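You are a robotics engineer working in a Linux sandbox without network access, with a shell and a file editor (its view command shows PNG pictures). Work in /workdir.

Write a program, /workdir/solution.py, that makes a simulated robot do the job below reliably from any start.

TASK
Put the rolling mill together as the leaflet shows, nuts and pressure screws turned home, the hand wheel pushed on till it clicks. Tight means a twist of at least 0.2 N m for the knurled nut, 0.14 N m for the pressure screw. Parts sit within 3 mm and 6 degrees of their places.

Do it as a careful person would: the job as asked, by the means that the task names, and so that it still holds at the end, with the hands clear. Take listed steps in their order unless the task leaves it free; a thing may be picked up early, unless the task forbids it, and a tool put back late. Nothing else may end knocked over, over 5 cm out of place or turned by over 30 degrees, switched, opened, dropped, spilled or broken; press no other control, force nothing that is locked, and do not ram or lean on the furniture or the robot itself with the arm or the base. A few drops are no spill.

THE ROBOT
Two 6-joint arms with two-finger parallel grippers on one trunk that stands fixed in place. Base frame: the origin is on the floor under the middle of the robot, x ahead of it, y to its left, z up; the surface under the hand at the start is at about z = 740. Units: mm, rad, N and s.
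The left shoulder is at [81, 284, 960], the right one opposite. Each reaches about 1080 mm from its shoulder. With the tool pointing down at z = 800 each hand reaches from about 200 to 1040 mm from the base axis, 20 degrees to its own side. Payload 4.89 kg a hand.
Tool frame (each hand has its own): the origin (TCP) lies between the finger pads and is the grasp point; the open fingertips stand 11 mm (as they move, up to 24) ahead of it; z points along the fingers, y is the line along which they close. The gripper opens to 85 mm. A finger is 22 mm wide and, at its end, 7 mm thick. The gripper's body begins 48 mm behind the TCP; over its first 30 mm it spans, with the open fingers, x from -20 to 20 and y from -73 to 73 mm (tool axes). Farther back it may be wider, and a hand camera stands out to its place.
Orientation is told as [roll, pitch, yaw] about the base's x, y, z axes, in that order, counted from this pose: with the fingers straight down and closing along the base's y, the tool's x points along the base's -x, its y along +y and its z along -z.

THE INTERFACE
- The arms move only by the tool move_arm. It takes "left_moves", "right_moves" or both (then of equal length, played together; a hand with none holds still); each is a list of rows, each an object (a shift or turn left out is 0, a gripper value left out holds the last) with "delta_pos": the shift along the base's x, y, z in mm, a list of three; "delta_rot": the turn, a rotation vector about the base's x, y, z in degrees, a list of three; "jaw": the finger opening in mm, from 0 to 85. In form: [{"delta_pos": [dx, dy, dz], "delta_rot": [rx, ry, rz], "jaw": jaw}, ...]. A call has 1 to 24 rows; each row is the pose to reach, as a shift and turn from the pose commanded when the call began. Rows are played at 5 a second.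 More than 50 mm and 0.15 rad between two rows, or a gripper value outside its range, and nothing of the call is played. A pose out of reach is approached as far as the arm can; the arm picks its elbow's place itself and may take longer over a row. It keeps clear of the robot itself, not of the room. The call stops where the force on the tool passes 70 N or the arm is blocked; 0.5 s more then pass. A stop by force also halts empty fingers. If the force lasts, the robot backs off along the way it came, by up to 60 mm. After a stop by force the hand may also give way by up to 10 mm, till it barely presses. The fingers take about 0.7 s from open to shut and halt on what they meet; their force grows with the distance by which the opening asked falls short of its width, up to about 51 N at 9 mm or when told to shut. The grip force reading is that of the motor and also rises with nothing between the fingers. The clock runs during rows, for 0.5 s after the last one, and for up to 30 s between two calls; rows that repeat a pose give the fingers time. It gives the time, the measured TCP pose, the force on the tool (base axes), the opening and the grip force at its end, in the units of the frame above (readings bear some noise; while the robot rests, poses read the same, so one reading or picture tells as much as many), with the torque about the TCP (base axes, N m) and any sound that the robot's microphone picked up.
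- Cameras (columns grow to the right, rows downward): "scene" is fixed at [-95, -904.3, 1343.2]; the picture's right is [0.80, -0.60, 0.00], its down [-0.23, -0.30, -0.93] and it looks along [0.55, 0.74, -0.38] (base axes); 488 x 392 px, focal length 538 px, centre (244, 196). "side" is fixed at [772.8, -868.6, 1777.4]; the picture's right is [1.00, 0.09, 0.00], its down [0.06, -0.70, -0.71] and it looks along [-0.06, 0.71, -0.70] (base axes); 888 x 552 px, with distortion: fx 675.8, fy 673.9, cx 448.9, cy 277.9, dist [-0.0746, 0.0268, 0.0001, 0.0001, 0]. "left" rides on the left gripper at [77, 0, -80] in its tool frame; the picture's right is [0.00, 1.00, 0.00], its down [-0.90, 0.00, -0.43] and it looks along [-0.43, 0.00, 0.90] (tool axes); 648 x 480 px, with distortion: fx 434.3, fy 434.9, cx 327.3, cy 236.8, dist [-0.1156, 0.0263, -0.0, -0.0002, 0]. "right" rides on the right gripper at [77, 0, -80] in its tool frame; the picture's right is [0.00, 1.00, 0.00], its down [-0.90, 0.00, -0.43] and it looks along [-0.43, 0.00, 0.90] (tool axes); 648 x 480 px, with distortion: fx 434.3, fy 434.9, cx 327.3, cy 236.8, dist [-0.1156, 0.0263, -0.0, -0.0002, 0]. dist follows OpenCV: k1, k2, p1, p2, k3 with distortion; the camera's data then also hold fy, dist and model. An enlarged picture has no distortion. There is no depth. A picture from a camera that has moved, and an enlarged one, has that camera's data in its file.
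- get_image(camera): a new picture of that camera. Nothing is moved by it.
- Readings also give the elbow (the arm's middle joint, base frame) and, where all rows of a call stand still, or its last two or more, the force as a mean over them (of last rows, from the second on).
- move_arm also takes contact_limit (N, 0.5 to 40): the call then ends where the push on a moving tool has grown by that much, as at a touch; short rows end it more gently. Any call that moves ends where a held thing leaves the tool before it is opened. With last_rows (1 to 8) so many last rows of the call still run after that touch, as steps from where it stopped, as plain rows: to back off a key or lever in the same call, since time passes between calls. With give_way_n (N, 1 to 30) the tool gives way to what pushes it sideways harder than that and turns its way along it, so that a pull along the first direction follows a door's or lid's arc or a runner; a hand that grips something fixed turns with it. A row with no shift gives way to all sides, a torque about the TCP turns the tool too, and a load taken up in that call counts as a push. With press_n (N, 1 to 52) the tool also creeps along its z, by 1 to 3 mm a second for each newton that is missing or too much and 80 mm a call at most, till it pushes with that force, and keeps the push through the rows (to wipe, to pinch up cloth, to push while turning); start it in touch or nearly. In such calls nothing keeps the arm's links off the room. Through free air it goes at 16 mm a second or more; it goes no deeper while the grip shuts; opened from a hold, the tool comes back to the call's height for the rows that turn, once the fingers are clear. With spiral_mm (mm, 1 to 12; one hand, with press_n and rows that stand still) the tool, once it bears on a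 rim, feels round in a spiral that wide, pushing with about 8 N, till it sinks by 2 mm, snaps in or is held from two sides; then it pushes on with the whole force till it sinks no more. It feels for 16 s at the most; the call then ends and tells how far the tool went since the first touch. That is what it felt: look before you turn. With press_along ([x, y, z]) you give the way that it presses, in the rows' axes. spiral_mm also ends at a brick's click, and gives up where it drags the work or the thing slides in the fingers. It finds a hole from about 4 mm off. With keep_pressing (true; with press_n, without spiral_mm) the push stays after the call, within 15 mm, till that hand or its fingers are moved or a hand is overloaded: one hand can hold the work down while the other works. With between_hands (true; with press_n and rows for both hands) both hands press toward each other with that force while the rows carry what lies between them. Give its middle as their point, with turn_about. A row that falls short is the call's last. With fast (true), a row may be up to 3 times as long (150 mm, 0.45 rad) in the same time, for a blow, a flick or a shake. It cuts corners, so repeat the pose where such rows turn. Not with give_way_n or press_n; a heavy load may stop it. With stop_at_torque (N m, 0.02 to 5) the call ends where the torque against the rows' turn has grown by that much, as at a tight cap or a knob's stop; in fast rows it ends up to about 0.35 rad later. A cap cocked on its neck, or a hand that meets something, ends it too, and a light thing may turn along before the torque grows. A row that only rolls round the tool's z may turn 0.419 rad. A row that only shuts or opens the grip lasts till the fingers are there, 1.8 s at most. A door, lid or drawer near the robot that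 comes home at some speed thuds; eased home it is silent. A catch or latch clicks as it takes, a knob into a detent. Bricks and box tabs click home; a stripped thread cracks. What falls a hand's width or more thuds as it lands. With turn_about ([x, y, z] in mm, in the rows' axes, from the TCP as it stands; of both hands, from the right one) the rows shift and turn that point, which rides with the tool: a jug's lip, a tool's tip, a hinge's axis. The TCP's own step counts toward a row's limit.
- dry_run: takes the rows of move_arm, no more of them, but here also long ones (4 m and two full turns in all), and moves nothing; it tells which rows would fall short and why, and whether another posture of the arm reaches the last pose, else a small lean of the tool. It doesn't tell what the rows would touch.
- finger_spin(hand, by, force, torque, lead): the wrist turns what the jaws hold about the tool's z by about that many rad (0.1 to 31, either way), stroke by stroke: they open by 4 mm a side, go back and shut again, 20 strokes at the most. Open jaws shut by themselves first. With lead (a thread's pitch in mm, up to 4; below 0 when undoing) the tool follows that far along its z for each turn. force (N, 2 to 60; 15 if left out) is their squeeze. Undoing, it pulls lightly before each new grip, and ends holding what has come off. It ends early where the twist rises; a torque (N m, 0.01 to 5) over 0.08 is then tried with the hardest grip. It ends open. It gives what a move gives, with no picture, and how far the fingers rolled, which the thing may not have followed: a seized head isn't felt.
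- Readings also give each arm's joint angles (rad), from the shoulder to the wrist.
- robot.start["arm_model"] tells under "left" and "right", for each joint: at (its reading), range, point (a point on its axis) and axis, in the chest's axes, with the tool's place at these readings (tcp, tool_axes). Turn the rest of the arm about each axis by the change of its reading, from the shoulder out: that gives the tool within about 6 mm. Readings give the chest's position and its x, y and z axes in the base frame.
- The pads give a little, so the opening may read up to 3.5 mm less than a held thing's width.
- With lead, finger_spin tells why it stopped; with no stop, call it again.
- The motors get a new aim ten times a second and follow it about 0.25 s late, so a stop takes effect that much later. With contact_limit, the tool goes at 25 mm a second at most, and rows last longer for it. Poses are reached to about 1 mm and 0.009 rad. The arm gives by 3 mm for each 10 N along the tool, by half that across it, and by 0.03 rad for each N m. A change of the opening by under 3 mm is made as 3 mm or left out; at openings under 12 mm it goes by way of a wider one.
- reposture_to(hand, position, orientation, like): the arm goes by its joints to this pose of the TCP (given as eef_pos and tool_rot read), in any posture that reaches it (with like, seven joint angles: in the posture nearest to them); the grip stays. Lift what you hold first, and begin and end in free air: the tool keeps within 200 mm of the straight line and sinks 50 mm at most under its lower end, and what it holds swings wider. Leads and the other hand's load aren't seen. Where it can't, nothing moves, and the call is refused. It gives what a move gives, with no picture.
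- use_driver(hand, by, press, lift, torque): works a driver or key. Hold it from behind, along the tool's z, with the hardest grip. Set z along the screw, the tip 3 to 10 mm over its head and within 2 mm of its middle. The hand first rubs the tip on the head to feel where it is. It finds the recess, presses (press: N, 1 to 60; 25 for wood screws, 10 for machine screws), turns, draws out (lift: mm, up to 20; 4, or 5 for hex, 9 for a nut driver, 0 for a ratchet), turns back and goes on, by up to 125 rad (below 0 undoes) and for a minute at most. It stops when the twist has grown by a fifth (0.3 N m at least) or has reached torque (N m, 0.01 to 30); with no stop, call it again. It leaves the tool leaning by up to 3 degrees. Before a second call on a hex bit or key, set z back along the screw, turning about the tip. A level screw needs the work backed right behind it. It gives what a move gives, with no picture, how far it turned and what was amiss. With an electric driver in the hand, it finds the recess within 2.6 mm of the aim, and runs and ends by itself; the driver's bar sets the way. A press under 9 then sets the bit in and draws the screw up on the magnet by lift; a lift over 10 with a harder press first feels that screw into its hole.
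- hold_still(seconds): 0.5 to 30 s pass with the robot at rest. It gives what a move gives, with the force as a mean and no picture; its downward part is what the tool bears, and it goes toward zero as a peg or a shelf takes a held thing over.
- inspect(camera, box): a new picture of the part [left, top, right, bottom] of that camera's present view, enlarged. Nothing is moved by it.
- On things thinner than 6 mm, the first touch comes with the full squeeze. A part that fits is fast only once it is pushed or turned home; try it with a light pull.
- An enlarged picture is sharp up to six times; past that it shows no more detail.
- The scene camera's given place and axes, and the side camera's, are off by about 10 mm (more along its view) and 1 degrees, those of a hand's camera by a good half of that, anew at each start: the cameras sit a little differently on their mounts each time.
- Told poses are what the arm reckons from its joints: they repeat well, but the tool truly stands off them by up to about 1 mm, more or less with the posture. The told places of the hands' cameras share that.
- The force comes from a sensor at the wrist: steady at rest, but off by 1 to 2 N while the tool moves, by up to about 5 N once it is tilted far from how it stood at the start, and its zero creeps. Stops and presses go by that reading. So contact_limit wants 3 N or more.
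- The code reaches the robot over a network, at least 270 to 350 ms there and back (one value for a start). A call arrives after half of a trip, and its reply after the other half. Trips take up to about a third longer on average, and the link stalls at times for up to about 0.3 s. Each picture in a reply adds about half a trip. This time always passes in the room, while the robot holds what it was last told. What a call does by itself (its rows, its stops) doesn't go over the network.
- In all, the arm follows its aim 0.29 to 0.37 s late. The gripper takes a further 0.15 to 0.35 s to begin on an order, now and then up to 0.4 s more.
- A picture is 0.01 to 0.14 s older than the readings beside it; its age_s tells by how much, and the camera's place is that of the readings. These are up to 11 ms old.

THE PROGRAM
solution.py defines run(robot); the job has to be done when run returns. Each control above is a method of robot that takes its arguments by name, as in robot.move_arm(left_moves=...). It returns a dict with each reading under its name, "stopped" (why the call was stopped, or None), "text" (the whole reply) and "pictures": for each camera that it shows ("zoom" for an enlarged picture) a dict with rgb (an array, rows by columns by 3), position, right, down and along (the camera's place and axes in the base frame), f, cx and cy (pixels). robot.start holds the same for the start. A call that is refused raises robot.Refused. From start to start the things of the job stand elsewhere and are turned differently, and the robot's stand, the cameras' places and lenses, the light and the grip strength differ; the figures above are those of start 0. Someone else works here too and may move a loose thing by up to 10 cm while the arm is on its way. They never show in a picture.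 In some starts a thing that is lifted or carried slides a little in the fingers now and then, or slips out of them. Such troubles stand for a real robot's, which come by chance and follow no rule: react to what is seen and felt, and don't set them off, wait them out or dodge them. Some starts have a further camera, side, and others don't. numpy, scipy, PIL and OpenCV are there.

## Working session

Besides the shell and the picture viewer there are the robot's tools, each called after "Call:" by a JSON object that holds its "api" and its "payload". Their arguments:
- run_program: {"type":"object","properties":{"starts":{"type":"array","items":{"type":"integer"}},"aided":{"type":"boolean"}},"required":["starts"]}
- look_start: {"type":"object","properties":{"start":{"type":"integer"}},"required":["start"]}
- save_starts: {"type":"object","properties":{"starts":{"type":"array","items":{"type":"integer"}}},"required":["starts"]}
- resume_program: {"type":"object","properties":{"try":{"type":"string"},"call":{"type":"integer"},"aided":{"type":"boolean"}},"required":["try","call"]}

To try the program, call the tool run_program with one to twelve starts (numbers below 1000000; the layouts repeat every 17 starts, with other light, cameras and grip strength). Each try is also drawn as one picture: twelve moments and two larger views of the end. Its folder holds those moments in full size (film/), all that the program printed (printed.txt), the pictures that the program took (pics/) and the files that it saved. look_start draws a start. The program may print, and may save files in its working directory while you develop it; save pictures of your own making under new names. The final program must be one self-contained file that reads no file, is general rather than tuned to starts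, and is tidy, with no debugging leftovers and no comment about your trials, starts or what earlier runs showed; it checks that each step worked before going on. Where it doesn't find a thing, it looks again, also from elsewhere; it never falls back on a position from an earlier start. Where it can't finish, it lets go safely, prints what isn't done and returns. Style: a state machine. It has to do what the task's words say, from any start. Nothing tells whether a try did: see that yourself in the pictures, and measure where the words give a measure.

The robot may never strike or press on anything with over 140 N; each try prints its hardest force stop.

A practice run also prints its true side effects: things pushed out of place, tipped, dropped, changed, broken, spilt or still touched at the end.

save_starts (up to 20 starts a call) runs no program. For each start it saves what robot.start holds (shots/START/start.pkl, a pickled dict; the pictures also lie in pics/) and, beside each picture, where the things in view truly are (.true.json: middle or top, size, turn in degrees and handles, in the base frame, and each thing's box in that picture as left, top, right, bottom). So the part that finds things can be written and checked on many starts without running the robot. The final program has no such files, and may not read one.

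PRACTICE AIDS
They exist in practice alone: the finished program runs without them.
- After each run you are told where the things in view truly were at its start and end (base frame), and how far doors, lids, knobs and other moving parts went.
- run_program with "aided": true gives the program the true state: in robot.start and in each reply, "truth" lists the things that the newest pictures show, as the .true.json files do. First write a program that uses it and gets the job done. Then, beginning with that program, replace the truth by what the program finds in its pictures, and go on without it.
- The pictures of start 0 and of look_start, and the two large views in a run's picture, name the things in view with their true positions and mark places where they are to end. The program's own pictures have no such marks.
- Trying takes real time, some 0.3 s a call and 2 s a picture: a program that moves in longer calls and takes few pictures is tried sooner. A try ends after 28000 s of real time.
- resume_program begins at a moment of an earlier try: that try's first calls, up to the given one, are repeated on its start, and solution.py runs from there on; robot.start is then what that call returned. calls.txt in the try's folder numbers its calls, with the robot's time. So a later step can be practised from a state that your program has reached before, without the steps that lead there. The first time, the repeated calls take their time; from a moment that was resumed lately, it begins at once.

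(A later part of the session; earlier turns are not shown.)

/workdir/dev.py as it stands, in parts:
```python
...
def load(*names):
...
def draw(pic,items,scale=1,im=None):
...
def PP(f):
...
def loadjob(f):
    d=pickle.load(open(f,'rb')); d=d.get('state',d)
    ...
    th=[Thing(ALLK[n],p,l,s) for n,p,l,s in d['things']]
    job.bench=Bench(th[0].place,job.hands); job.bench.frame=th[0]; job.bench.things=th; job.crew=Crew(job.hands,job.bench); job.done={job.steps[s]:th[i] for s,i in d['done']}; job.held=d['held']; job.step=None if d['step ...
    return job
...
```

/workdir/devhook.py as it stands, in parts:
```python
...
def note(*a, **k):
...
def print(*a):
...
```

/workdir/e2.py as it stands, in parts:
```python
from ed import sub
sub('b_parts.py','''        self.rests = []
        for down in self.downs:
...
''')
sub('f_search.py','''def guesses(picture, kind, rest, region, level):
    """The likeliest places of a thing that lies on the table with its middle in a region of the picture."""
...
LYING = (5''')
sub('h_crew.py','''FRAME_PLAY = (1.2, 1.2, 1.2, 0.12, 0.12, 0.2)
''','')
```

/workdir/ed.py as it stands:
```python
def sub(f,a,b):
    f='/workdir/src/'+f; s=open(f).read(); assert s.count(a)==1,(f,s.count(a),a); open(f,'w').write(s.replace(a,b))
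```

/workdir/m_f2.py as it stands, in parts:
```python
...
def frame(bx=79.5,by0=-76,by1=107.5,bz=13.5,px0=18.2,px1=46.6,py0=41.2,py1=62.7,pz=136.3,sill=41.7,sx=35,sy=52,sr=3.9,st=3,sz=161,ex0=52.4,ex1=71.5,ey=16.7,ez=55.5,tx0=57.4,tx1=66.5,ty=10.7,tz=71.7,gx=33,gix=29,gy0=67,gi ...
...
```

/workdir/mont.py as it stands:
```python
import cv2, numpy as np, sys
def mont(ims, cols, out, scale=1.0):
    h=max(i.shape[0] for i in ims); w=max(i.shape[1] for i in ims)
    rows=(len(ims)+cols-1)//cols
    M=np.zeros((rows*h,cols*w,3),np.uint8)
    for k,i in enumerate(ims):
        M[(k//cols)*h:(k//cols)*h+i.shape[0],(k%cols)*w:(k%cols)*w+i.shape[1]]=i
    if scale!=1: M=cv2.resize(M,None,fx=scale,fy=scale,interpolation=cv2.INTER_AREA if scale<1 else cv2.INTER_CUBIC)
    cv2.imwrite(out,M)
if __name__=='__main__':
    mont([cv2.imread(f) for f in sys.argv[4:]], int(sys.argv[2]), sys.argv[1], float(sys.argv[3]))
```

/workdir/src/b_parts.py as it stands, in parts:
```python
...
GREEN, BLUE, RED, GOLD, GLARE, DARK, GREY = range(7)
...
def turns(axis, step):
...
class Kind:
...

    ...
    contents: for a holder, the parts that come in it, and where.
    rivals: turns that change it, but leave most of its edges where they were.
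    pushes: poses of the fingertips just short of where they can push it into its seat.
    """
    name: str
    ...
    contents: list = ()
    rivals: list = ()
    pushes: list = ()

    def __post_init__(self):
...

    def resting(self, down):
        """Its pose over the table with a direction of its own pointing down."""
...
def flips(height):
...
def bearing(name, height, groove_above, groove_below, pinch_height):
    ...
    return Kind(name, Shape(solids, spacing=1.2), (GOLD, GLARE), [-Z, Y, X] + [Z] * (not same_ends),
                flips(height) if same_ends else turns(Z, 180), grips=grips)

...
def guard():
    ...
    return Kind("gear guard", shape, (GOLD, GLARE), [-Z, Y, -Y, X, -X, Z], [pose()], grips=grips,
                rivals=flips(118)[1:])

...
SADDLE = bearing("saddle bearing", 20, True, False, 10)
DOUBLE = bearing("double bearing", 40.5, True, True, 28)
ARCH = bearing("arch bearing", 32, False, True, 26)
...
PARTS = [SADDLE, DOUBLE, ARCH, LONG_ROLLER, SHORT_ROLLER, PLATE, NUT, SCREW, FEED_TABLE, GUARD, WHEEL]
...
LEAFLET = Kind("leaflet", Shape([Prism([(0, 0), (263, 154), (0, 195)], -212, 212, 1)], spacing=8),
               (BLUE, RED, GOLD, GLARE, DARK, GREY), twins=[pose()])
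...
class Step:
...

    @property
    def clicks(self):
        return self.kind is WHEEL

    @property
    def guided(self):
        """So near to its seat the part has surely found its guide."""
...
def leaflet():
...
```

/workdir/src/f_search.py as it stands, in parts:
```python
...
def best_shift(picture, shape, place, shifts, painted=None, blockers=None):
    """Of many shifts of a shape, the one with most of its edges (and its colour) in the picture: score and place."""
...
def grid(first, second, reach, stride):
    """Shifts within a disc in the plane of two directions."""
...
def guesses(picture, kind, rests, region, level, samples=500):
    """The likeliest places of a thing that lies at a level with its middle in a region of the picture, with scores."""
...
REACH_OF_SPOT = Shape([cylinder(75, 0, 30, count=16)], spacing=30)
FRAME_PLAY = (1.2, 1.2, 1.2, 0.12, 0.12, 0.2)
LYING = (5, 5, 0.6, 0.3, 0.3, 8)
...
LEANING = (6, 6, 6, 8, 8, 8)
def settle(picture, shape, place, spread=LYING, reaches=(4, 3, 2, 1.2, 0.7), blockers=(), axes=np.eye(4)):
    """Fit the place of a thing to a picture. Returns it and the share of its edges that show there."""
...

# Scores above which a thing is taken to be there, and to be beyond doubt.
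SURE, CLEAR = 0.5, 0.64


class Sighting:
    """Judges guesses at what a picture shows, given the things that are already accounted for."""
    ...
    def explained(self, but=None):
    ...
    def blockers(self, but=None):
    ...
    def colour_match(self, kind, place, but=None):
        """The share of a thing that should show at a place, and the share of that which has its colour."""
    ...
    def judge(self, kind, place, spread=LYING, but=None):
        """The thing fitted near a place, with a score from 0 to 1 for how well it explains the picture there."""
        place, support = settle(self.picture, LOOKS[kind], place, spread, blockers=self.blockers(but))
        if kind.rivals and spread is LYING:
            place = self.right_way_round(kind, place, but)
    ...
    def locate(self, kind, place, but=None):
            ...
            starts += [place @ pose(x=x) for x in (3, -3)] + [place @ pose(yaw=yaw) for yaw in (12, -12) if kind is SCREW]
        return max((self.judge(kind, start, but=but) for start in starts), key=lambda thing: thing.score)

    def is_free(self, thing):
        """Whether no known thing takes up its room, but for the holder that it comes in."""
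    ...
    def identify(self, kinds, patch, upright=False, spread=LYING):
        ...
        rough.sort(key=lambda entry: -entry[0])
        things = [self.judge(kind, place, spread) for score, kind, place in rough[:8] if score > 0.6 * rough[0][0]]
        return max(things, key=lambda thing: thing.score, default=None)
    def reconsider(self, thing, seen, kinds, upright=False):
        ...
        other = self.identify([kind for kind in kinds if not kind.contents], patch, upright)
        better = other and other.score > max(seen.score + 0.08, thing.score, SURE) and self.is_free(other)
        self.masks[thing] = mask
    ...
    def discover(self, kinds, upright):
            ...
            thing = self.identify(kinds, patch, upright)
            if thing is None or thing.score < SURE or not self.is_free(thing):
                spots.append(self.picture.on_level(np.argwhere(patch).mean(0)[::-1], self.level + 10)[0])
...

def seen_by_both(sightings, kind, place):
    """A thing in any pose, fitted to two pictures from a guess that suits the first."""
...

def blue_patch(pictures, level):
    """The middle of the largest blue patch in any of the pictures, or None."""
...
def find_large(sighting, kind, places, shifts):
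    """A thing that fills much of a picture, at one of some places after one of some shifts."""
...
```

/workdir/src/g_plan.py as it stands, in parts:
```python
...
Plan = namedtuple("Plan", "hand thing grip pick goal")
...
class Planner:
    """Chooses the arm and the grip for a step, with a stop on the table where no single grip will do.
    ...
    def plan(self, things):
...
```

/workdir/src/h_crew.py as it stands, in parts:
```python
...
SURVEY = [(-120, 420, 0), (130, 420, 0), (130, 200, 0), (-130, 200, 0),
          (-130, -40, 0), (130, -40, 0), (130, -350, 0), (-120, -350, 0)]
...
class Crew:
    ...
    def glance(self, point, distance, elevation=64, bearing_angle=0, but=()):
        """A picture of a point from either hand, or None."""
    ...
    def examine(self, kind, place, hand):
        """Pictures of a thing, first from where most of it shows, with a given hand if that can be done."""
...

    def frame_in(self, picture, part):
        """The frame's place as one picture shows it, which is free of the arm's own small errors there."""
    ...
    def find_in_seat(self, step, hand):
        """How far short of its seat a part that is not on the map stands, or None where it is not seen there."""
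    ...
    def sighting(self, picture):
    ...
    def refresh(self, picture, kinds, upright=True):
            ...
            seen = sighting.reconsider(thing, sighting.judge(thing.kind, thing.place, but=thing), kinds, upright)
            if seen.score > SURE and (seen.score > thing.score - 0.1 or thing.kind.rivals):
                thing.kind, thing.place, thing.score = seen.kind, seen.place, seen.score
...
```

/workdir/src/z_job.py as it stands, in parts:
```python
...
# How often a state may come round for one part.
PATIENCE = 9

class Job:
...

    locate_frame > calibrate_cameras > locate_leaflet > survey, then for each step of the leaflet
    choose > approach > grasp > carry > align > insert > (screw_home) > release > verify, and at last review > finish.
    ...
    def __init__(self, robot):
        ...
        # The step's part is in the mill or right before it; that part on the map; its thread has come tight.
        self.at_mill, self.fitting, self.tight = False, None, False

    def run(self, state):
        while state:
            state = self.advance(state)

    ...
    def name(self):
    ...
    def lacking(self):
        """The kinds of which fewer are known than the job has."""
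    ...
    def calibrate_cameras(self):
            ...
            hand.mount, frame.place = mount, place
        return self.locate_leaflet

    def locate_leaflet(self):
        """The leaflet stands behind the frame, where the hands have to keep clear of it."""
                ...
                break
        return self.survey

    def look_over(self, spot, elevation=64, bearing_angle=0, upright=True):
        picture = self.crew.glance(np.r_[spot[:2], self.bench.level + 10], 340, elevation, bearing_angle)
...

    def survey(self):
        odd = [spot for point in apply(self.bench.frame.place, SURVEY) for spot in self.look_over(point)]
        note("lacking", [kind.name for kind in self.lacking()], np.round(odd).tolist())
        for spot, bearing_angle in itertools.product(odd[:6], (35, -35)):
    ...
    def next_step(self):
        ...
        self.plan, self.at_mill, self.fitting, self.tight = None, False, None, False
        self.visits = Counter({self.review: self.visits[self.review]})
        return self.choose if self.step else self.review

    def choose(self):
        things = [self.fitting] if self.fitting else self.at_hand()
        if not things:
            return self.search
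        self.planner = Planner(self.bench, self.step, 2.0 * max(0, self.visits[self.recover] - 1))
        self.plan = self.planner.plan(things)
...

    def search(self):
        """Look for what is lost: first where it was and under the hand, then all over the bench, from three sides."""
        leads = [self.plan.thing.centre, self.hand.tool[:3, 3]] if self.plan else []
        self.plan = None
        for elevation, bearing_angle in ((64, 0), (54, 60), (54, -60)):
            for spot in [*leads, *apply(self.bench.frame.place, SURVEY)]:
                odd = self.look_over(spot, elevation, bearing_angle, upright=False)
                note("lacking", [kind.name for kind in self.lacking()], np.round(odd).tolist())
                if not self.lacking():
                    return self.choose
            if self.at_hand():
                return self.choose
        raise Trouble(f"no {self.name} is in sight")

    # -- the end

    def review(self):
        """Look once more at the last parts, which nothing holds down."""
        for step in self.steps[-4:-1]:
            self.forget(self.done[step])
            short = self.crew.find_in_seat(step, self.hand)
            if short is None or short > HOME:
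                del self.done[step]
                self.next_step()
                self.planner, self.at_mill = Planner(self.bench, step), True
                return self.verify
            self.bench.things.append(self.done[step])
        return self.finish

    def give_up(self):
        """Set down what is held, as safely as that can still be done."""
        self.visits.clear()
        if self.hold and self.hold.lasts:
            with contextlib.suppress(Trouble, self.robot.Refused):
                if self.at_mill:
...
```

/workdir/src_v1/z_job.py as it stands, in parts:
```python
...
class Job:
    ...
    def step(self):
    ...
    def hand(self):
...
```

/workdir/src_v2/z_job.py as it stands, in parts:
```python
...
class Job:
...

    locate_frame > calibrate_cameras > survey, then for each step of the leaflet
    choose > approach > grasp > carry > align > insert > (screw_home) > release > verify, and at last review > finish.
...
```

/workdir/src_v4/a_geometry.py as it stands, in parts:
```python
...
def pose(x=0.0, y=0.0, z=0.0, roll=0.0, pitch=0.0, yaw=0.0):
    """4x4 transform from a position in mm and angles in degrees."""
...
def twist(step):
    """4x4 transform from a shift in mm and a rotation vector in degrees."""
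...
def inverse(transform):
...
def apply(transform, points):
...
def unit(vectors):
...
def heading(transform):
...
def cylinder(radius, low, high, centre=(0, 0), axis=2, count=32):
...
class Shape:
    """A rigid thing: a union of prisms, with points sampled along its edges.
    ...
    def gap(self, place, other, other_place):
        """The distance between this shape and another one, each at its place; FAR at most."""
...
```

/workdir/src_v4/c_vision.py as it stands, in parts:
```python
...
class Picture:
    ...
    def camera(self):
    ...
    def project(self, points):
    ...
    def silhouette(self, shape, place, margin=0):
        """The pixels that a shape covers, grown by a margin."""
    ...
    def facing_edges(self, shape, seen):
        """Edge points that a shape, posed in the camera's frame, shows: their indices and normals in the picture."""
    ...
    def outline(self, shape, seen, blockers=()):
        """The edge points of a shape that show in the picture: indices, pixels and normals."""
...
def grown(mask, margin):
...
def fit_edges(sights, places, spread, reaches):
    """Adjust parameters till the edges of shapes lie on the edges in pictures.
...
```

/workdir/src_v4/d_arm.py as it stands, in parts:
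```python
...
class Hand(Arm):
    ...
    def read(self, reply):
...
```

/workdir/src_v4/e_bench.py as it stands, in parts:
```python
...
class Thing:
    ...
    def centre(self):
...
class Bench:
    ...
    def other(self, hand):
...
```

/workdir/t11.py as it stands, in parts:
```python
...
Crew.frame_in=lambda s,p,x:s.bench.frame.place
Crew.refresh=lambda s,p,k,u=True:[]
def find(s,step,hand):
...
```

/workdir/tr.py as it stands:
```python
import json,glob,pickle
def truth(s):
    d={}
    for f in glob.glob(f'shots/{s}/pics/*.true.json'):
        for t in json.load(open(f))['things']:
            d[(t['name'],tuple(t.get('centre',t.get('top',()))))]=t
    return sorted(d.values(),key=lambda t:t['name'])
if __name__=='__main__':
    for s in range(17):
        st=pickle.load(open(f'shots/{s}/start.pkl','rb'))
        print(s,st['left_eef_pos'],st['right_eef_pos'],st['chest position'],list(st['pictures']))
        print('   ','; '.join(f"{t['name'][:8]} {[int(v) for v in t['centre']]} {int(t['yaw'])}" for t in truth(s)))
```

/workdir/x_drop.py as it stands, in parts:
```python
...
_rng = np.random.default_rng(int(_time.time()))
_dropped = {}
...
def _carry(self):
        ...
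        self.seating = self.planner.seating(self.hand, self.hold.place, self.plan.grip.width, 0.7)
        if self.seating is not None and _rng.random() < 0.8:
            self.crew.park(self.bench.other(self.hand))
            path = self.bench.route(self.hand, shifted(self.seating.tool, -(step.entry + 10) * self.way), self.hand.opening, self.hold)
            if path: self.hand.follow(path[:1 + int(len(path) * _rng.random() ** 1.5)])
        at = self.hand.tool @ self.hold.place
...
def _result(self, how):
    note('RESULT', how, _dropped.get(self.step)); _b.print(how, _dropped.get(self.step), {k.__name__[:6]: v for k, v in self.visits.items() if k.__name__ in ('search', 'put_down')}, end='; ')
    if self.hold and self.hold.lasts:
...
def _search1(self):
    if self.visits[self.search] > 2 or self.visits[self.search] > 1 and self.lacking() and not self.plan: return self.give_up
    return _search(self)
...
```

View /workdir/view/a.png

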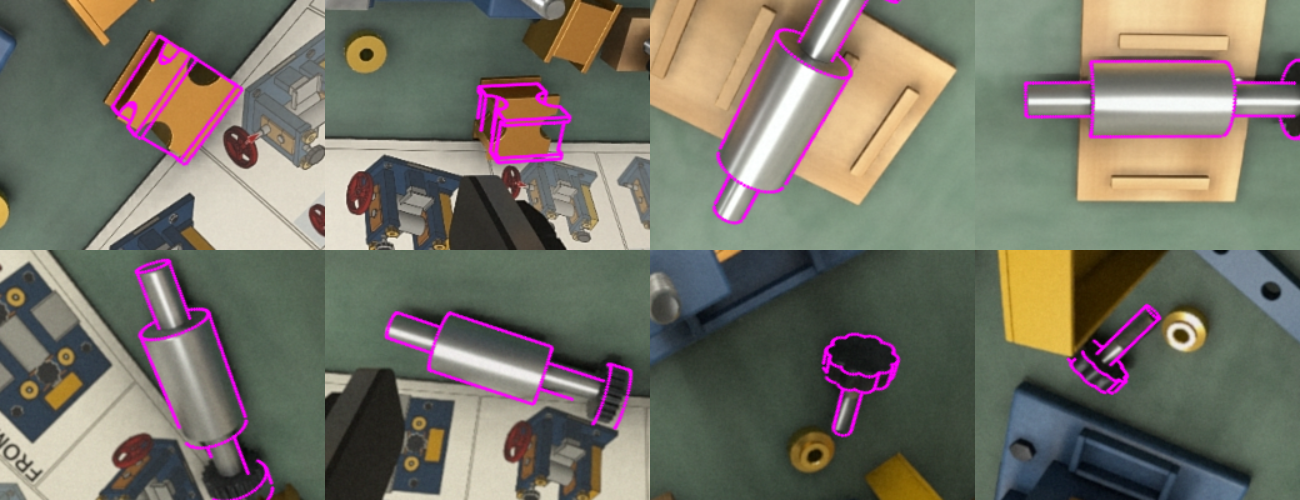

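```bash
cd /workdir; export OMP_NUM_THREADS=1 OPENBLAS_NUM_THREADS=1; cat stats.py; python3 stats.py 026 2>&1 | tail -30; cat > t17.py <<'EOF'
from dev import *
run='runs/029_start14'; job=loadjob(f'{run}/p139.pkl'); ims=[]
print(inverse(job.bench.frame.place)@job.bench.leaflet.place)
for n in (137,116,119):
    p=PP(f'{run}/p{n}.pkl'); s=job.crew.sighting(p); spot=np.array([707,226,740.])
    region=p.silhouette(Shape([cylinder(30,0,30)]),pose(*spot))&np.isin(p.paints,DOUBLE.colours)
    for i,r in enumerate(DOUBLE.rests):
        g=list(guesses(p,DOUBLE,[r],region,740,3000)); 
        for sc,pl in g[:2]:
            t=s.judge(DOUBLE,pl); print(n,i,round(sc,2),round(t.score,2),t.centre,s.colour_match(DOUBLE,t.place),s.is_free(t),LEAFLET.shape.gap(job.bench.leaflet.place,DOUBLE.shape,t.place))
        t=s.judge(DOUBLE,g[0][1]); im=draw(p,[(DOUBLE.shape,inverse(p.camera)@t.place,s.blockers()),(LEAFLET.shape,inverse(p.camera)@job.bench.leaflet.place)],2); c=np.clip(p.project(spot+10*Z)[0].astype(int),(100,75),(548,405))*2
        ims.append(im[c[1]-150:c[1]+150,c[0]-200:c[0]+200])
mont(ims,3,'view/a.png',1)
EOF
python3 t17.py
```

```text
import glob,sys,re,collections,numpy as np
S=collections.defaultdict(lambda:collections.defaultdict(list))
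for pat in sys.argv[1:]:
  for f in glob.glob(f'runs/{pat}*/log.txt'):
    name=None; L=open(f).read().splitlines()
    for i,l in enumerate(L):
        m=re.match(r'== \w+ step \d+ (.*) cpu',l)
        if m: name=m[1]
        w=l.split()
        if w and w[0] in('seen','held','hold','seat'): S[name][w[0]].append(float(w[1]))
        if w and w[0]=='seat' and w[2]!='None' and abs(float(w[2]))<5: S[name]['short'].append(float(w[2]))
for n,d in S.items():
    print(f'{n:15}',' '.join(f'{k} {len(v)}:{min(v):.2f}/{np.percentile(v,10):.2f}/{np.median(v):.2f}'+(f'/{max(v):.2f}' if k=='short' else '') for k,v in d.items()))
saddle bearing  seen 24:0.72/0.75/0.78 held 23:0.44/0.75/0.78 hold 51:0.50/0.77/0.80 seat 20:0.73/0.74/0.76 short 20:-0.37/-0.19/0.14/0.80
long roller     seen 10:0.54/0.56/0.59 held 10:0.60/0.60/0.64 hold 29:0.67/0.71/0.76 seat 13:0.59/0.62/0.66 short 13:0.05/0.38/1.14/2.42
double bearing  seen 23:0.70/0.76/0.82 held 23:0.73/0.76/0.80 hold 48:0.70/0.76/0.80 seat 19:0.68/0.69/0.76 short 19:0.09/0.25/0.60/0.96
short roller    seen 9:0.50/0.55/0.58 held 9:0.47/0.57/0.67 hold 22:0.60/0.67/0.74 seat 9:0.60/0.60/0.64 short 9:-0.10/0.13/0.64/1.89
arch bearing    seen 20:0.72/0.79/0.84 held 20:0.77/0.79/0.85 hold 43:0.77/0.79/0.83 seat 18:0.65/0.72/0.81 short 18:0.01/0.02/0.19/0.59
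bridge plate    seen 25:0.84/0.86/0.91 held 24:0.80/0.81/0.84 hold 46:0.76/0.77/0.85 seat 18:0.74/0.75/0.79 short 18:-1.30/-1.14/-0.34/0.92
knurled nut     seen 37:0.60/0.68/0.73 held 37:0.66/0.72/0.77 hold 84:0.67/0.72/0.77 seat 70:0.60/0.67/0.74 short 49:0.51/1.03/1.33/3.22
pressure screw  seen 18:0.58/0.60/0.64 held 18:0.06/0.54/0.61 hold 42:0.58/0.61/0.68 seat 22:0.61/0.64/0.70 short 19:-1.71/-1.57/-1.02/-0.42
feed table      seen 20:0.54/0.69/0.77 held 20:0.72/0.77/0.80 hold 52:0.69/0.73/0.81 seat 19:0.72/0.73/0.80 short 19:-2.11/-0.73/0.72/2.58
gear guard      seen 10:0.61/0.72/0.87 held 10:0.78/0.85/0.92 hold 31:0.20/0.22/0.93 seat 9:0.82/0.84/0.89 short 9:-0.94/-0.73/-0.25/0.97
hand wheel      seen 9:0.56/0.57/0.59 held 9:0.62/0.64/0.70 hold 23:0.73/0.73/0.77 seat 20:0.59/0.62/0.64 short 20:-0.72/-0.13/1.12/2.72
                seat 28:0.72/0.76/0.83 short 28:-3.15/-0.99/0.20/2.13
[[  1.   0.   0. 190.]
 [ -0.   1.   0.   0.]
 [  0.   0.   1.   0.]
 [  0.   0.   0.   1.]]
137 0 0.28 0.16 [709.45 226.52 760.23] (np.float64(0.875), np.float64(0.9714285714285714)) True 9.571400540488597
137 0 0.25 0.14 [711.4  225.32 760.23] (np.float64(0.8583333333333333), np.float64(0.9611650485436893)) True 11.696100992394463
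137 1 0.74 0.61 [708.38 225.9  754.98] (np.float64(0.7166666666666667), np.float64(1.0)) False 7.516086780266928
137 1 0.62 0.62 [708.37 225.9  754.98] (np.float64(0.7166666666666667), np.float64(1.0)) False 7.507805147841417
137 2 0.39 0.32 [707.33 225.67 762.42] (np.float64(0.8833333333333333), np.float64(0.9905660377358491)) True 15.591698818147862
137 2 0.38 0.32 [707.33 225.65 762.43] (np.float64(0.8833333333333333), np.float64(0.9905660377358491)) True 15.641686323937847
116 0 0.32 0.17 [734.04 230.95 760.23] (np.float64(0.18333333333333332), np.float64(1.0)) False -1.0300440462995752
116 0 0.3 0.18 [709.08 225.86 760.23] (np.float64(0.8916666666666667), np.float64(0.9813084112149533)) True 12.511640325351998
116 1 0.71 0.65 [708.02 226.28 755.05] (np.float64(0.7416666666666667), np.float64(1.0)) False 7.937411722636746
116 1 0.65 0.64 [708.02 226.28 755.05] (np.float64(0.7416666666666667), np.float64(1.0)) False 7.914451458173179
116 2 0.41 0.33 [707.05 226.18 762.58] (np.float64(0.8916666666666667), np.float64(0.9813084112149533)) True 15.938241455340648
116 2 0.41 0.32 [705.23 220.78 762.45] (np.float64(0.8916666666666667), np.float64(1.0)) True 12.83527969515336
119 0 0.25 0.16 [712.21 224.55 760.22] (np.float64(0.8), np.float64(0.9583333333333334)) False 7.390573491997124
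119 0 0.24 0.17 [708.03 226.71 760.25] (np.float64(0.9083333333333333), np.float64(0.926605504587156)) True 14.930980915053432
119 1 0.68 0.7 [708.24 226.19 755.02] (np.float64(0.7166666666666667), np.float64(1.0)) False 7.720772724253667
119 1 0.58 0.7 [708.23 226.2  755.02] (np.float64(0.7166666666666667), np.float64(1.0)) False 7.702204110133547
119 2 0.35 0.2 [705.35 220.89 762.49] (np.float64(0.8916666666666667), np.float64(0.9906542056074766)) True 12.784900052046126
119 2 0.31 0.2 [705.35 220.99 762.5 ] (np.float64(0.8916666666666667), np.float64(0.9906542056074766)) True 12.42362656278727
```

View /workdir/view/a.png

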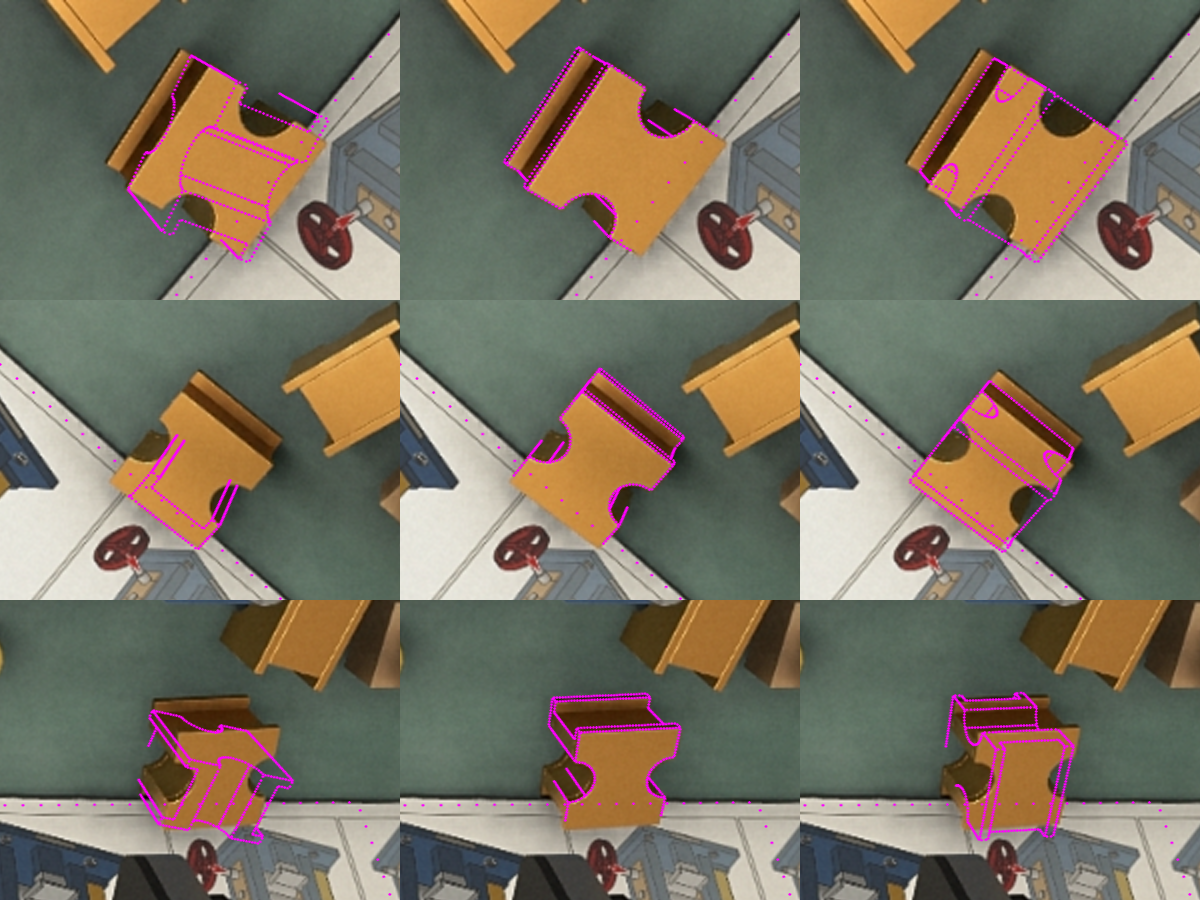

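```bash
cd /workdir; export OMP_NUM_THREADS=1 OPENBLAS_NUM_THREADS=1; sed -i 's/job.bench.frame=th\[0\]; job.bench.things=th;/job.bench.frame,job.bench.leaflet=th[:2]; job.bench.things=th;/' dev.py; cat > t17.py <<'EOF'
from dev import *
run='runs/029_start14'
for n in range(112,141):
    job=loadjob(f'{run}/p{n}.pkl'); print(n,[(t.kind.name[:6],t.centre.round().tolist(),round(t.score,2),np.round(inverse(t.place)[:3,:3]@-Z,1).tolist()) for t in job.bench.things if np.linalg.norm(t.centre-(708,226,755))<40])
EOF
python3 t17.py | awk '{k=$0; sub(/^[0-9]+ /,"",k); if(k!=p) print; p=k}'; python3 show2.py 029_start14:113 114o 117o 119 120o 126o
```

```text
112 []
```

```bash
cd /workdir; export OMP_NUM_THREADS=1 OPENBLAS_NUM_THREADS=1; cat > t17.py <<'EOF'
from dev import *
L=pickle.load(open('leaflets.pkl','rb'))
for f in sorted(glob.glob('runs/02[69]*/log.txt')):
    s=int(f.split('start')[1].split('/')[0]); print(f[5:16],[l.strip() for l in open(f) if l.startswith('leaflet')],np.round(L[s%17],1))
run='runs/029_start14'; job=loadjob(f'{run}/p139.pkl'); ims=[]
big=Shape(LEAFLET.shape.prisms,spacing=2)
for n in (10,113,116,119,125,128):
    p=PP(f'{run}/p{n:03d}.pkl'); ims.append(draw(p,[(big,inverse(p.camera)@job.bench.leaflet.place)],1))
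mont(ims,2,'view/a.png',1)
EOF
python3 t17.py
```

```text
026_start12 ['leaflet [222.59  42.64  -0.58] -3.11 0.61'] [227.9  56.8  -3.2]
026_start13 ['leaflet [204.04 -98.01  -0.54] 4.39 0.65'] [210.6 -83.8   5.1]
026_start15 ['leaflet [184.79 -54.67  -0.6 ] 2.22 0.68'] [180.2 -50.8   2.2]
026_start2/ ['leaflet [209.83 -42.46  -1.16] 3.45 0.68'] [211.7 -31.3   3.3]
026_start35 ['leaflet [174.83 -50.58   0.35] -1.55 0.66'] [170.6 -44.7  -0.9]
026_start38 ['leaflet [202.63  74.6   -0.35] 8.81 0.68'] [202.  73.   9.]
026_start43 ['leaflet [222.71  49.82   1.8 ] 2.21 0.62'] [225.9  65.7   2.5]
026_start6/ ['leaflet [197.26 -49.75  -1.07] -2.7 0.68'] [203.3 -33.3  -2.7]
026_start7/ ['leaflet [203.66  24.23  -0.07] -5.2 0.65'] [201.1  30.4  -5.1]
026_start8/ ['leaflet [209.42 -56.99  -0.3 ] -4.52 0.67'] [214.5 -42.6  -4. ]
029_start14 ['leaflet [162.8   69.67  -0.8 ] 3.04 0.67'] [162.  70.   3.]
029_start3/ ['leaflet [212.48  27.58  -0.99] 5.68 0.61'] [206.6  31.9   5.7]
029_start5/ ['leaflet [199.98 -41.61  -0.69] 1.9 0.69'] [202.4 -32.3   2. ]
```

View /workdir/view/a.png

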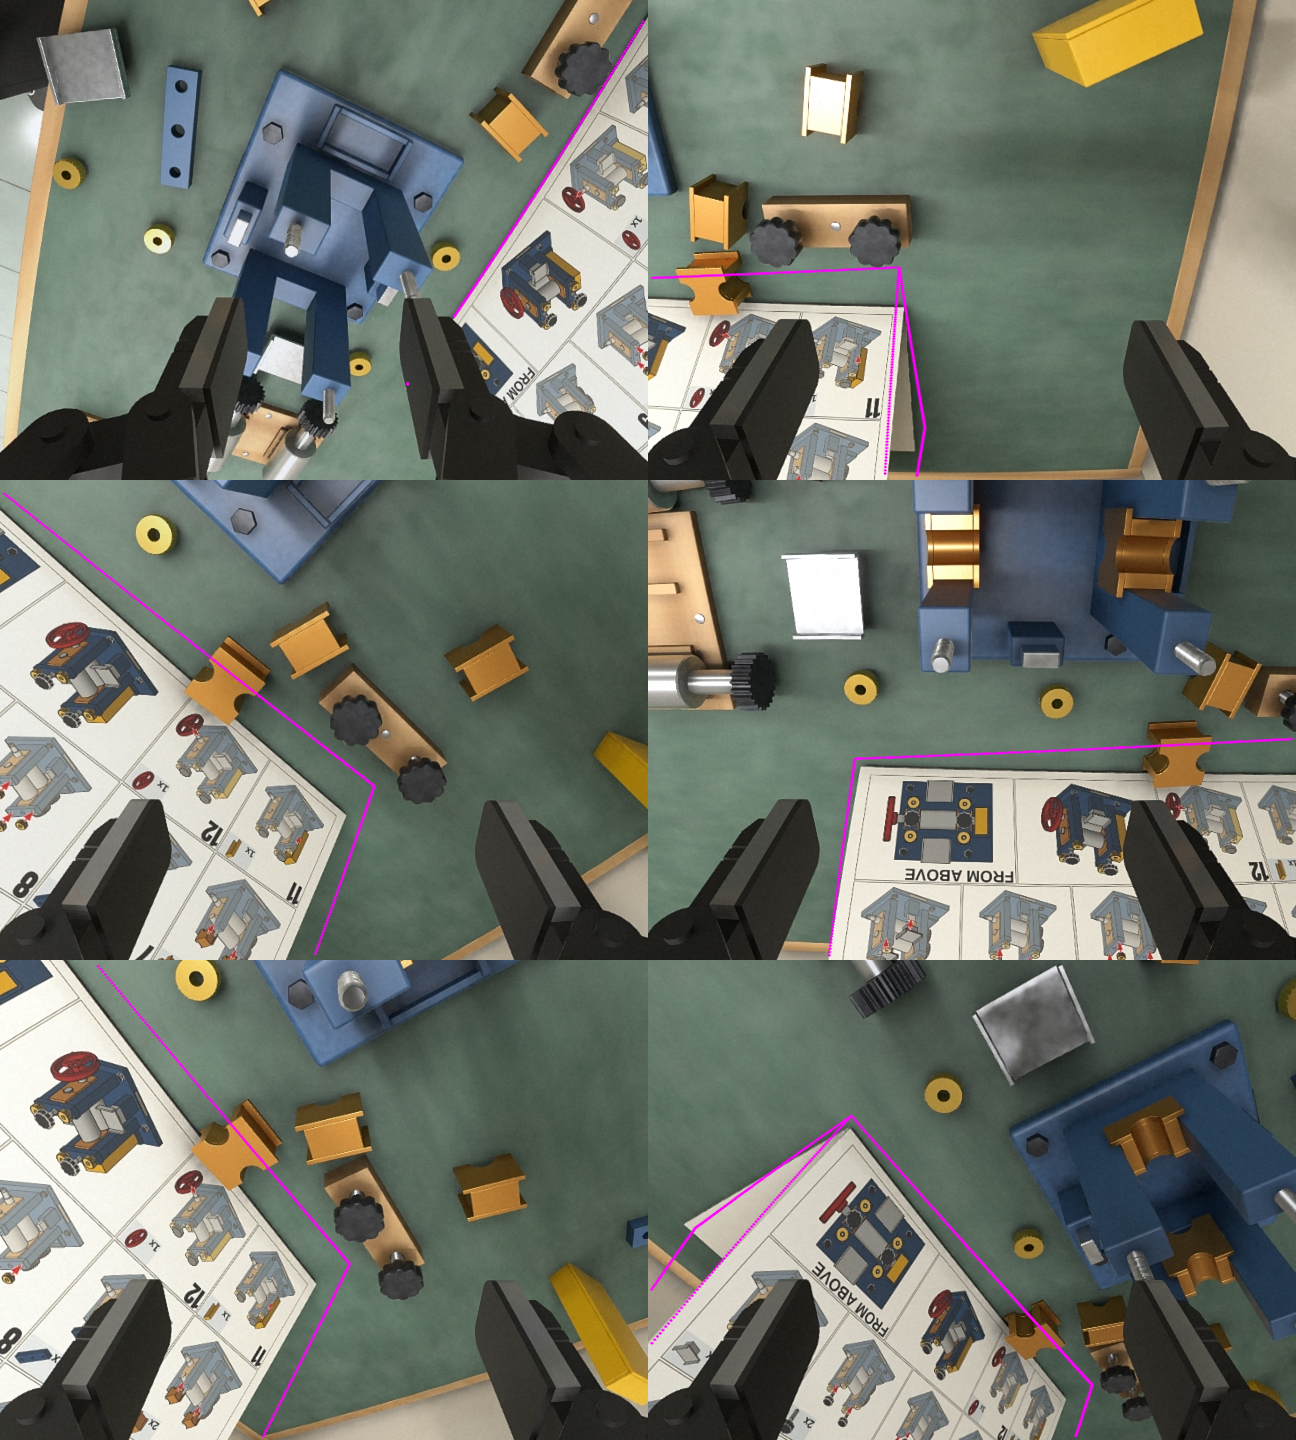

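```bash
cd /workdir; export OMP_NUM_THREADS=1 OPENBLAS_NUM_THREADS=1; cat > t17.py <<'EOF'
from dev import *
import time
def test(run,n,near=None):
    f=f'runs/{run}/p{n:03d}.pkl'; job=loadjob(f); p=PP(f); s=job.crew.sighting(p)
    for t in list(job.bench.things):
        if t.loose and t.kind in (SADDLE,ARCH,DOUBLE) and s.colour_match(t.kind,t.place,t)[0]>.9:
            mask=s.masks.pop(t); patch=grown(mask,8)&(p.paints!=GREEN)&~s.explained(); o=[]
            for k in (SADDLE,DOUBLE,ARCH):
                for i,r in enumerate(k.rests):
                    g=list(guesses(p,k,[r],patch,s.level))
                    if g:
                        th=max((s.judge(k,pl) for _,pl in g),key=lambda x:x.score); o.append((th.score,f'{k.name[:3]}{i}:{g[0][0]:.2f}/{th.score:.2f}/{len(p.outline(k.shape,inverse(p.camera)@th.place)[0])}'))
            s.masks[t]=mask
            print(run[4:],n,t.kind.name[:3],np.round(inverse(t.place)[:3,:3]@-Z).astype(int),round(t.score,2),round(np.linalg.norm(p.camera[:3,3]-t.centre)),' '.join(x[1] for x in sorted(o)[::-1][:4]),flush=True)
for n in range(21,34): test('029_start5',n)
EOF
python3 t17.py
```

```text
start5 22 arc [ 0  0 -1] 0.79 384 arc0:0.69/0.65/333 arc3:0.56/0.51/403 arc2:0.57/0.41/330 arc1:0.49/0.39/345
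start5 22 sad [ 0  0 -1] 0.65 360 sad0:0.80/0.78/387 sad3:0.66/0.62/285 arc3:0.57/0.54/436 arc0:0.55/0.39/335
start5 23 arc [ 0  0 -1] 0.79 243 arc0:0.57/0.77/308 arc3:0.40/0.49/373 arc2:0.32/0.26/298 dou0:0.28/0.26/412
start5 23 sad [0 0 1] 0.63 179 sad0:0.58/0.73/321 sad3:0.60/0.67/217 dou0:0.26/0.39/362 arc3:0.43/0.38/334
start5 26 sad [0 0 1] 0.63 179 sad0:0.62/0.73/321 sad3:0.70/0.70/217 arc3:0.46/0.38/334 arc0:0.35/0.34/257
start5 29 arc [ 0  0 -1] 0.79 197 arc0:0.42/0.81/261 arc3:0.32/0.61/311 dou0:0.27/0.51/320 sad3:0.32/0.37/254
start5 29 sad [0 0 1] 0.63 180 sad0:0.53/0.77/321 sad3:0.54/0.74/217 arc3:0.42/0.42/334 arc0:0.33/0.40/257
start5 32 sad [0 0 1] 0.63 179 sad0:0.68/0.71/321 sad3:0.71/0.67/217 arc3:0.41/0.37/334 arc0:0.33/0.37/257
```

```bash
cd /workdir; cat > e3.py <<'EOF'
from ed import sub
sub('b_parts.py','''    rivals: turns that change it, but leave most of its edges where they were.
''','''    rivals: turns that change it, but leave most of its edges where they were.
    hollow: its inside and outside are told apart by colour alone.
''')
sub('b_parts.py','''    rivals: list = ()
''','''    rivals: list = ()
    hollow: bool = False
''')
sub('b_parts.py','''                rivals=flips(118)[1:])''','''                rivals=flips(118)[1:], hollow=True)''')
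sub('b_parts.py','''else turns(Z, 180), grips=grips)''','''else turns(Z, 180), grips=grips, rivals=flips(height)[3:] * (not same_ends))''')
sub('b_parts.py','''    def resting(self, down):''','''    @property
    def sure(self):
        """The score above which it is taken to be there. The round parts in the holders show few of their edges."""
        return 0.5 if self.stand is None else 0.37

    def resting(self, down):''')
sub('f_search.py','''# Scores above which a thing is taken to be there, and to be beyond doubt.
SURE, CLEAR = 0.5, 0.64
''','''# The score above which a thing is beyond doubt.
CLEAR = 0.64
''')
sub('f_search.py','''if kind.rivals and spread is LYING:''','''if kind.hollow and spread is LYING:''')
sub('h_crew.py','''if seen.score > SURE and (seen.score > thing.score - 0.1 or thing.kind.rivals):''','''if seen.score > seen.kind.sure and (seen.score > thing.score - 0.1 or thing.kind.hollow):''')
sub('f_search.py','''thing.score, SURE)''','''thing.score, other.kind.sure)''')
sub('f_search.py','''thing.score < SURE''','''thing.score < thing.kind.sure''')
sub('f_search.py','''        return max((self.judge(kind, start, but=but) for start in starts), key=lambda thing: thing.score)
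''','''        if place[2, 2] < 0.99:
            starts += [place @ turn for turn in kind.rivals]

        def merit(thing):
            edges = self.picture.facing_edges(kind.shape, inverse(self.picture.camera) @ thing.place)[0]
            return thing.score * len(edges) ** 0.15

        return max((self.judge(kind, start, but=but) for start in starts), key=merit)
''')
sub('f_search.py','''in rough[:8] if score''','''in rough[:8 if upright else 20] if score''')
s=open('src/f_search.py').read()
a=s.index('def seen_by_both'); b=s.index('def blue_patch')
s=s[:a]+'''def fit_to_all(sightings, kind, place):
    """A thing in any pose, fitted to several pictures from a guess that suits the first."""
    first, shape = sightings[0], kind.shape
    place = settle(first.picture, shape, place, LEANING, (7, 5, 3, 2), first.blockers())[0]
    depths = np.outer(np.arange(-30, 50), unit(first.picture.camera[:3, 3] - apply(place, shape.centre)))
    place = max((best_shift(other.picture, shape, place, depths) for other in sightings[1:]), key=lambda pair: pair[0])[1]
    pivot = pose(*apply(place, shape.centre))
    sights = [(sighting.picture, shape, sighting.blockers()) for sighting in sightings]

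    def changed(x):
        return pivot @ twist(x) @ inverse(pivot) @ place

    x, _, _ = fit_edges(sights, lambda x: [inverse(picture.camera) @ changed(x) for picture, *_ in sights],
                        LEANING, (4, 3, 2, 1.2, 0.8))
    scores = sorted(sighting.judge(kind, changed(x), FRAME_PLAY).score for sighting in sightings)
    return Thing(kind, changed(x), score=float(np.sqrt(scores[-1] * scores[-2])))


def find_leaning(sightings, kind, spot):
    """A part that lies near a spot on or against other things, from two or more pictures; or None."""
    found = []
    for index, first in enumerate(sightings[:2]):
        known = [mask for thing, mask in first.masks.items() if thing.kind in PARTS]
        region = (first.picture.silhouette(REACH_OF_SPOT, pose(*spot)) & np.isin(first.picture.paints, kind.colours)
                  & ~np.any([first.backdrop, *known], 0))
        rough = guesses(first.picture, kind, kind.leanings, region, first.level + 5, 3000)
        for _, place in sorted(rough, key=lambda pair: -pair[0])[:20]:
            thing = fit_to_all(sightings[index:] + sightings[:index], kind, place)
            lowest = apply(thing.place, kind.shape.corners)[:, 2].min()
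            if thing.score > kind.sure - 0.03 and lowest > first.level - 4 and first.is_free(thing):
                found.append(thing)
    return max(found, key=lambda thing: thing.score, default=None)


'''+s[b:]
open('src/f_search.py','w').write(s)

s=open('src/z_job.py').read()
a=s.index('    def locate_leaflet'); b=s.index('    def look_over')
s=s[:a]+s[b:]
s=s.replace('''        return self.locate_leaflet
''','''        return self.survey
''').replace('''    def survey(self):
''','''    def survey(self):
        self.crew.place_leaflet()
''').replace('calibrate_cameras > locate_leaflet > survey','calibrate_cameras > survey')
a=s.index('    def search(self)'); b=s.index('    # -- the end')
s=s[:a]+'''    def search(self):
        """Look for what is lost: first where it was and under the hand, then all over the bench, each time from another side."""
        if self.plan:
            self.leads = [np.r_[point[:2], self.bench.level] for point in (self.hand.tool[:3, 3], self.plan.thing.centre)]
            self.plan, self.rounds = None, 0
        elevation, bearing_angle = ((64, 0), (54, 60), (54, -60))[self.rounds % 3]
        self.rounds, self.odd = self.rounds + 1, []
        for spot in [*self.leads[::-1], *apply(self.bench.frame.place, SURVEY)]:
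            self.odd += self.look_over(spot, elevation, bearing_angle, upright=False)
            note("lacking", [kind.name for kind in self.lacking()], np.round(self.odd).tolist())
            if not self.lacking():
                break
        return self.rummage if self.step.kind in self.lacking() else self.choose

    def rummage(self):
        """Look for a part that does not lie flat on the table: in its seat, under the hand and at the odd spots."""
        kind, seen = self.step.kind, []
        if self.crew.find_in_seat(self.step, self.hand) is not None:
            self.at_mill = True
            return self.verify
        self.crew.place_leaflet()
        self.odd.sort(key=lambda spot: min((np.linalg.norm(spot - lead) for lead in self.leads), default=0))
        for spot in [*self.leads, *self.odd]:
            if len(seen) < 6 and all(np.linalg.norm(spot - other) > 50 for other in seen):
                seen.append(spot)
                pictures = list(itertools.islice(self.crew.examine(kind, pose(*spot) @ kind.rests[0], self.hand), 3))
                thing = len(pictures) > 1 and find_leaning([self.crew.sighting(one) for one in pictures], kind, spot)
                note("rummage", spot, thing and (thing.score, thing.centre, thing.place[2, :3]))
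                if thing:
                    self.bench.things.append(thing)
                    break
        return self.choose

'''+s[b:]
s=s.replace('''        self.at_mill, self.fitting, self.tight = False, None, False

    def run''','''        self.at_mill, self.fitting, self.tight = False, None, False
        # Where something was last lost, what else looked odd, and how often the bench was searched for it.
        self.leads, self.odd, self.rounds = [], [], 0

    def run''')
open('src/z_job.py','w').write(s)
sub('h_crew.py','''    def frame_in(''','''    def place_leaflet(self):
        """The leaflet stands loose behind the frame, where the hands have to keep clear of it."""
        frame, level = self.bench.frame, self.bench.level
        places = [frame.place @ pose(x=190, yaw=yaw) for yaw in np.arange(-21, 22, 1.5)]
        for elevation, bearing_angle in ((56, 0), (44, -30), (44, 30)):
            picture = self.glance(apply(frame.place, (200, 0, 60)), 540, elevation, bearing_angle, self.bench.things)
            seen = picture and find_large(Sighting(picture, level, [frame]), LEAFLET, places, grid(X, Y, 240, 4))
            if seen and seen.score > 0.4:
                note("leaflet", (inverse(frame.place) @ seen.place)[:3, 3], heading(seen.place), seen.score)
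                self.bench.leaflet.place = pose(*seen.place[:2, 3], level, yaw=heading(seen.place))
                return

    def frame_in(''')
EOF
python3 e3.py; grep -n "self.plan\b\|self.planner" src/z_job.py | sed -n 1,60p
```

```text
28:        self.bench = self.crew = self.step = self.planner = self.plan = self.hold = self.seating = None
148:        self.plan, self.at_mill, self.fitting, self.tight = None, False, None, False
156:        self.planner = Planner(self.bench, self.step, 2.0 * max(0, self.visits[self.recover] - 1))
157:        self.plan = self.planner.plan(things)
158:        if self.plan is None:
160:        self.hand = self.plan.hand
165:        hand, thing, _, pick, _ = self.plan
177:        self.plan = self.plan._replace(pick=pick._replace(tool=tool))
181:        hand, thing, grip, pick, goal = self.plan
198:        hand, thing, grip, _, goal = self.plan
213:        self.seating = self.planner.seating(self.hand, self.hold.place, self.plan.grip.width, 0.7)
282:        self.hand.set_jaw(self.plan.grip.width + 8)
304:        return self.push_home if self.visits[self.push_home] < 3 and self.planner.push(self.fitting) else self.choose
308:        turning = self.planner.turning()
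312:        self.plan = self.plan._replace(hand=self.hand, grip=grip)
323:        self.hand, push = self.planner.push(self.fitting)
343:        if self.plan:
344:            self.forget(self.plan.thing)
364:        hand, thing, grip, *_ = self.plan
365:        goal = self.planner.put_aside(hand, thing, grip) if self.visits[self.put_back] % 2 else None
366:        self.plan = self.plan._replace(goal=goal or Goal(0, thing.place, thing.place))
371:        if self.plan:
372:            self.leads = [np.r_[point[:2], self.bench.level] for point in (self.hand.tool[:3, 3], self.plan.thing.centre)]
373:            self.plan, self.rounds = None, 0
412:                self.planner, self.at_mill = Planner(self.bench, step), True
```

```bash
cd /workdir; cat > e4.py <<'EOF'
from ed import sub
sub('z_job.py','''        self.visits = Counter({self.review: self.visits[self.review]})
        return self.choose if self.step else self.review
''','''        self.visits = Counter({self.review: self.visits[self.review]})
        if self.step is None:
            return self.review
        self.planner = Planner(self.bench, self.step)
        return self.choose
''')
sub('z_job.py','''                self.planner, self.at_mill = Planner(self.bench, step), True
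''','''                self.at_mill = True
''')
sub('z_job.py','''        self.plan = self.plan._replace(hand=self.hand, grip=grip)
''','''        self.plan = Plan(self.hand, self.fitting, grip, None, None)
''')
sub('z_job.py','''        if not things:
            return self.search
''','''        if not things:
            return self.search if self.visits[self.rummage] < 5 else self.give_up
''')
sub('z_job.py','PATIENCE = 9','PATIENCE = 15')
sub('z_job.py','''        if self.crew.find_in_seat(self.step, self.hand) is not None:
''','''        seat = apply(self.bench.frame.place, self.step.seat[:3, 3] * (1, 1, 0))
        near = any(np.linalg.norm(lead - seat) < 100 for lead in self.leads)
        if near and self.crew.find_in_seat(self.step, self.hand) is not None:
''')
EOF
python3 e4.py; export OMP_NUM_THREADS=1 OPENBLAS_NUM_THREADS=1
sed -i 's/Crew.refresh=lambda s,p,k,u=True:\[\]/Crew.refresh=lambda s,p,k,u=True:[]\nCrew.place_leaflet=lambda s:None/' t11.py
(python3 t11.py 0 1 2 3 4 5 6 7 8 > o1.txt 2>&1 & python3 t11.py 9 10 11 12 13 14 15 16 > o2.txt 2>&1; wait); cat o1.txt o2.txt
```

```text
0 X9:0s [20 The rolling mill is put together.] 1685 rows 23 s
1 [20 The rolling mill is put together.] 1698 rows 34 s
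2 X13:0s [20 The rolling mill is put together.] 1897 rows 35 s
3 X9:0s X19:0s [20 The rolling mill is put together.] 1473 rows 24 s
4 X3:0s X9:0s [20 The rolling mill is put together.] 1872 rows 24 s
5 X0:0s X19:0s [20 The rolling mill is put together.] 1352 rows 18 s
6 X19:0s [20 The rolling mill is put together.] 1534 rows 24 s
7 X8:0s [20 The rolling mill is put together.] 1885 rows 35 s
8 [20 The rolling mill is put together.] 1939 rows 50 s
9 X4:0s X4:2s [20 The rolling mill is put together.] 1856 rows 33 s
10 X9:0s X19:0s [20 The rolling mill is put together.] 1497 rows 23 s
11 X13:0s [20 The rolling mill is put together.] 1660 rows 35 s
12 X19:0s [20 The rolling mill is put together.] 1484 rows 21 s
13 [20 The rolling mill is put together.] 1663 rows 31 s
14 X19:0s [20 The rolling mill is put together.] 1403 rows 19 s
15 [20 The rolling mill is put together.] 1746 rows 22 s
16 [20 The rolling mill is put together.] 1682 rows 29 s
```

```bash
cd /workdir; python3 - <<'EOF'
s=open('x_drop.py').read()
s=s.replace("if self.seating is not None and _rng.random() < 0.8:","if self.seating is not None and _rng.random() < 0.7:")
s=s.replace("path[:1 + int(len(path) * _rng.random() ** 1.5)]","path[:int(_rng.integers(2, max(3, min(12, len(path) - 1))))]")
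s=s.replace("if self.visits[self.search] > 2 or self.visits[self.search] > 1 and self.lacking() and not self.plan: return self.give_up","if self.visits[self.search] > 3 or self.visits[self.rummage] > 1: return self.give_up")
s=s.replace("('search', 'put_down')","('search', 'put_down', 'rummage')")
s=s.replace("_b.print(how, _dropped.get(self.step), {","_b.print(how, self.name[:4], {").replace("k.__name__[:6]: v","k.__name__[:1]: v")
open('x_drop.py','w').write(s)
EOF
python3 build.py x_drop.py
```

```text
2455 lines
```

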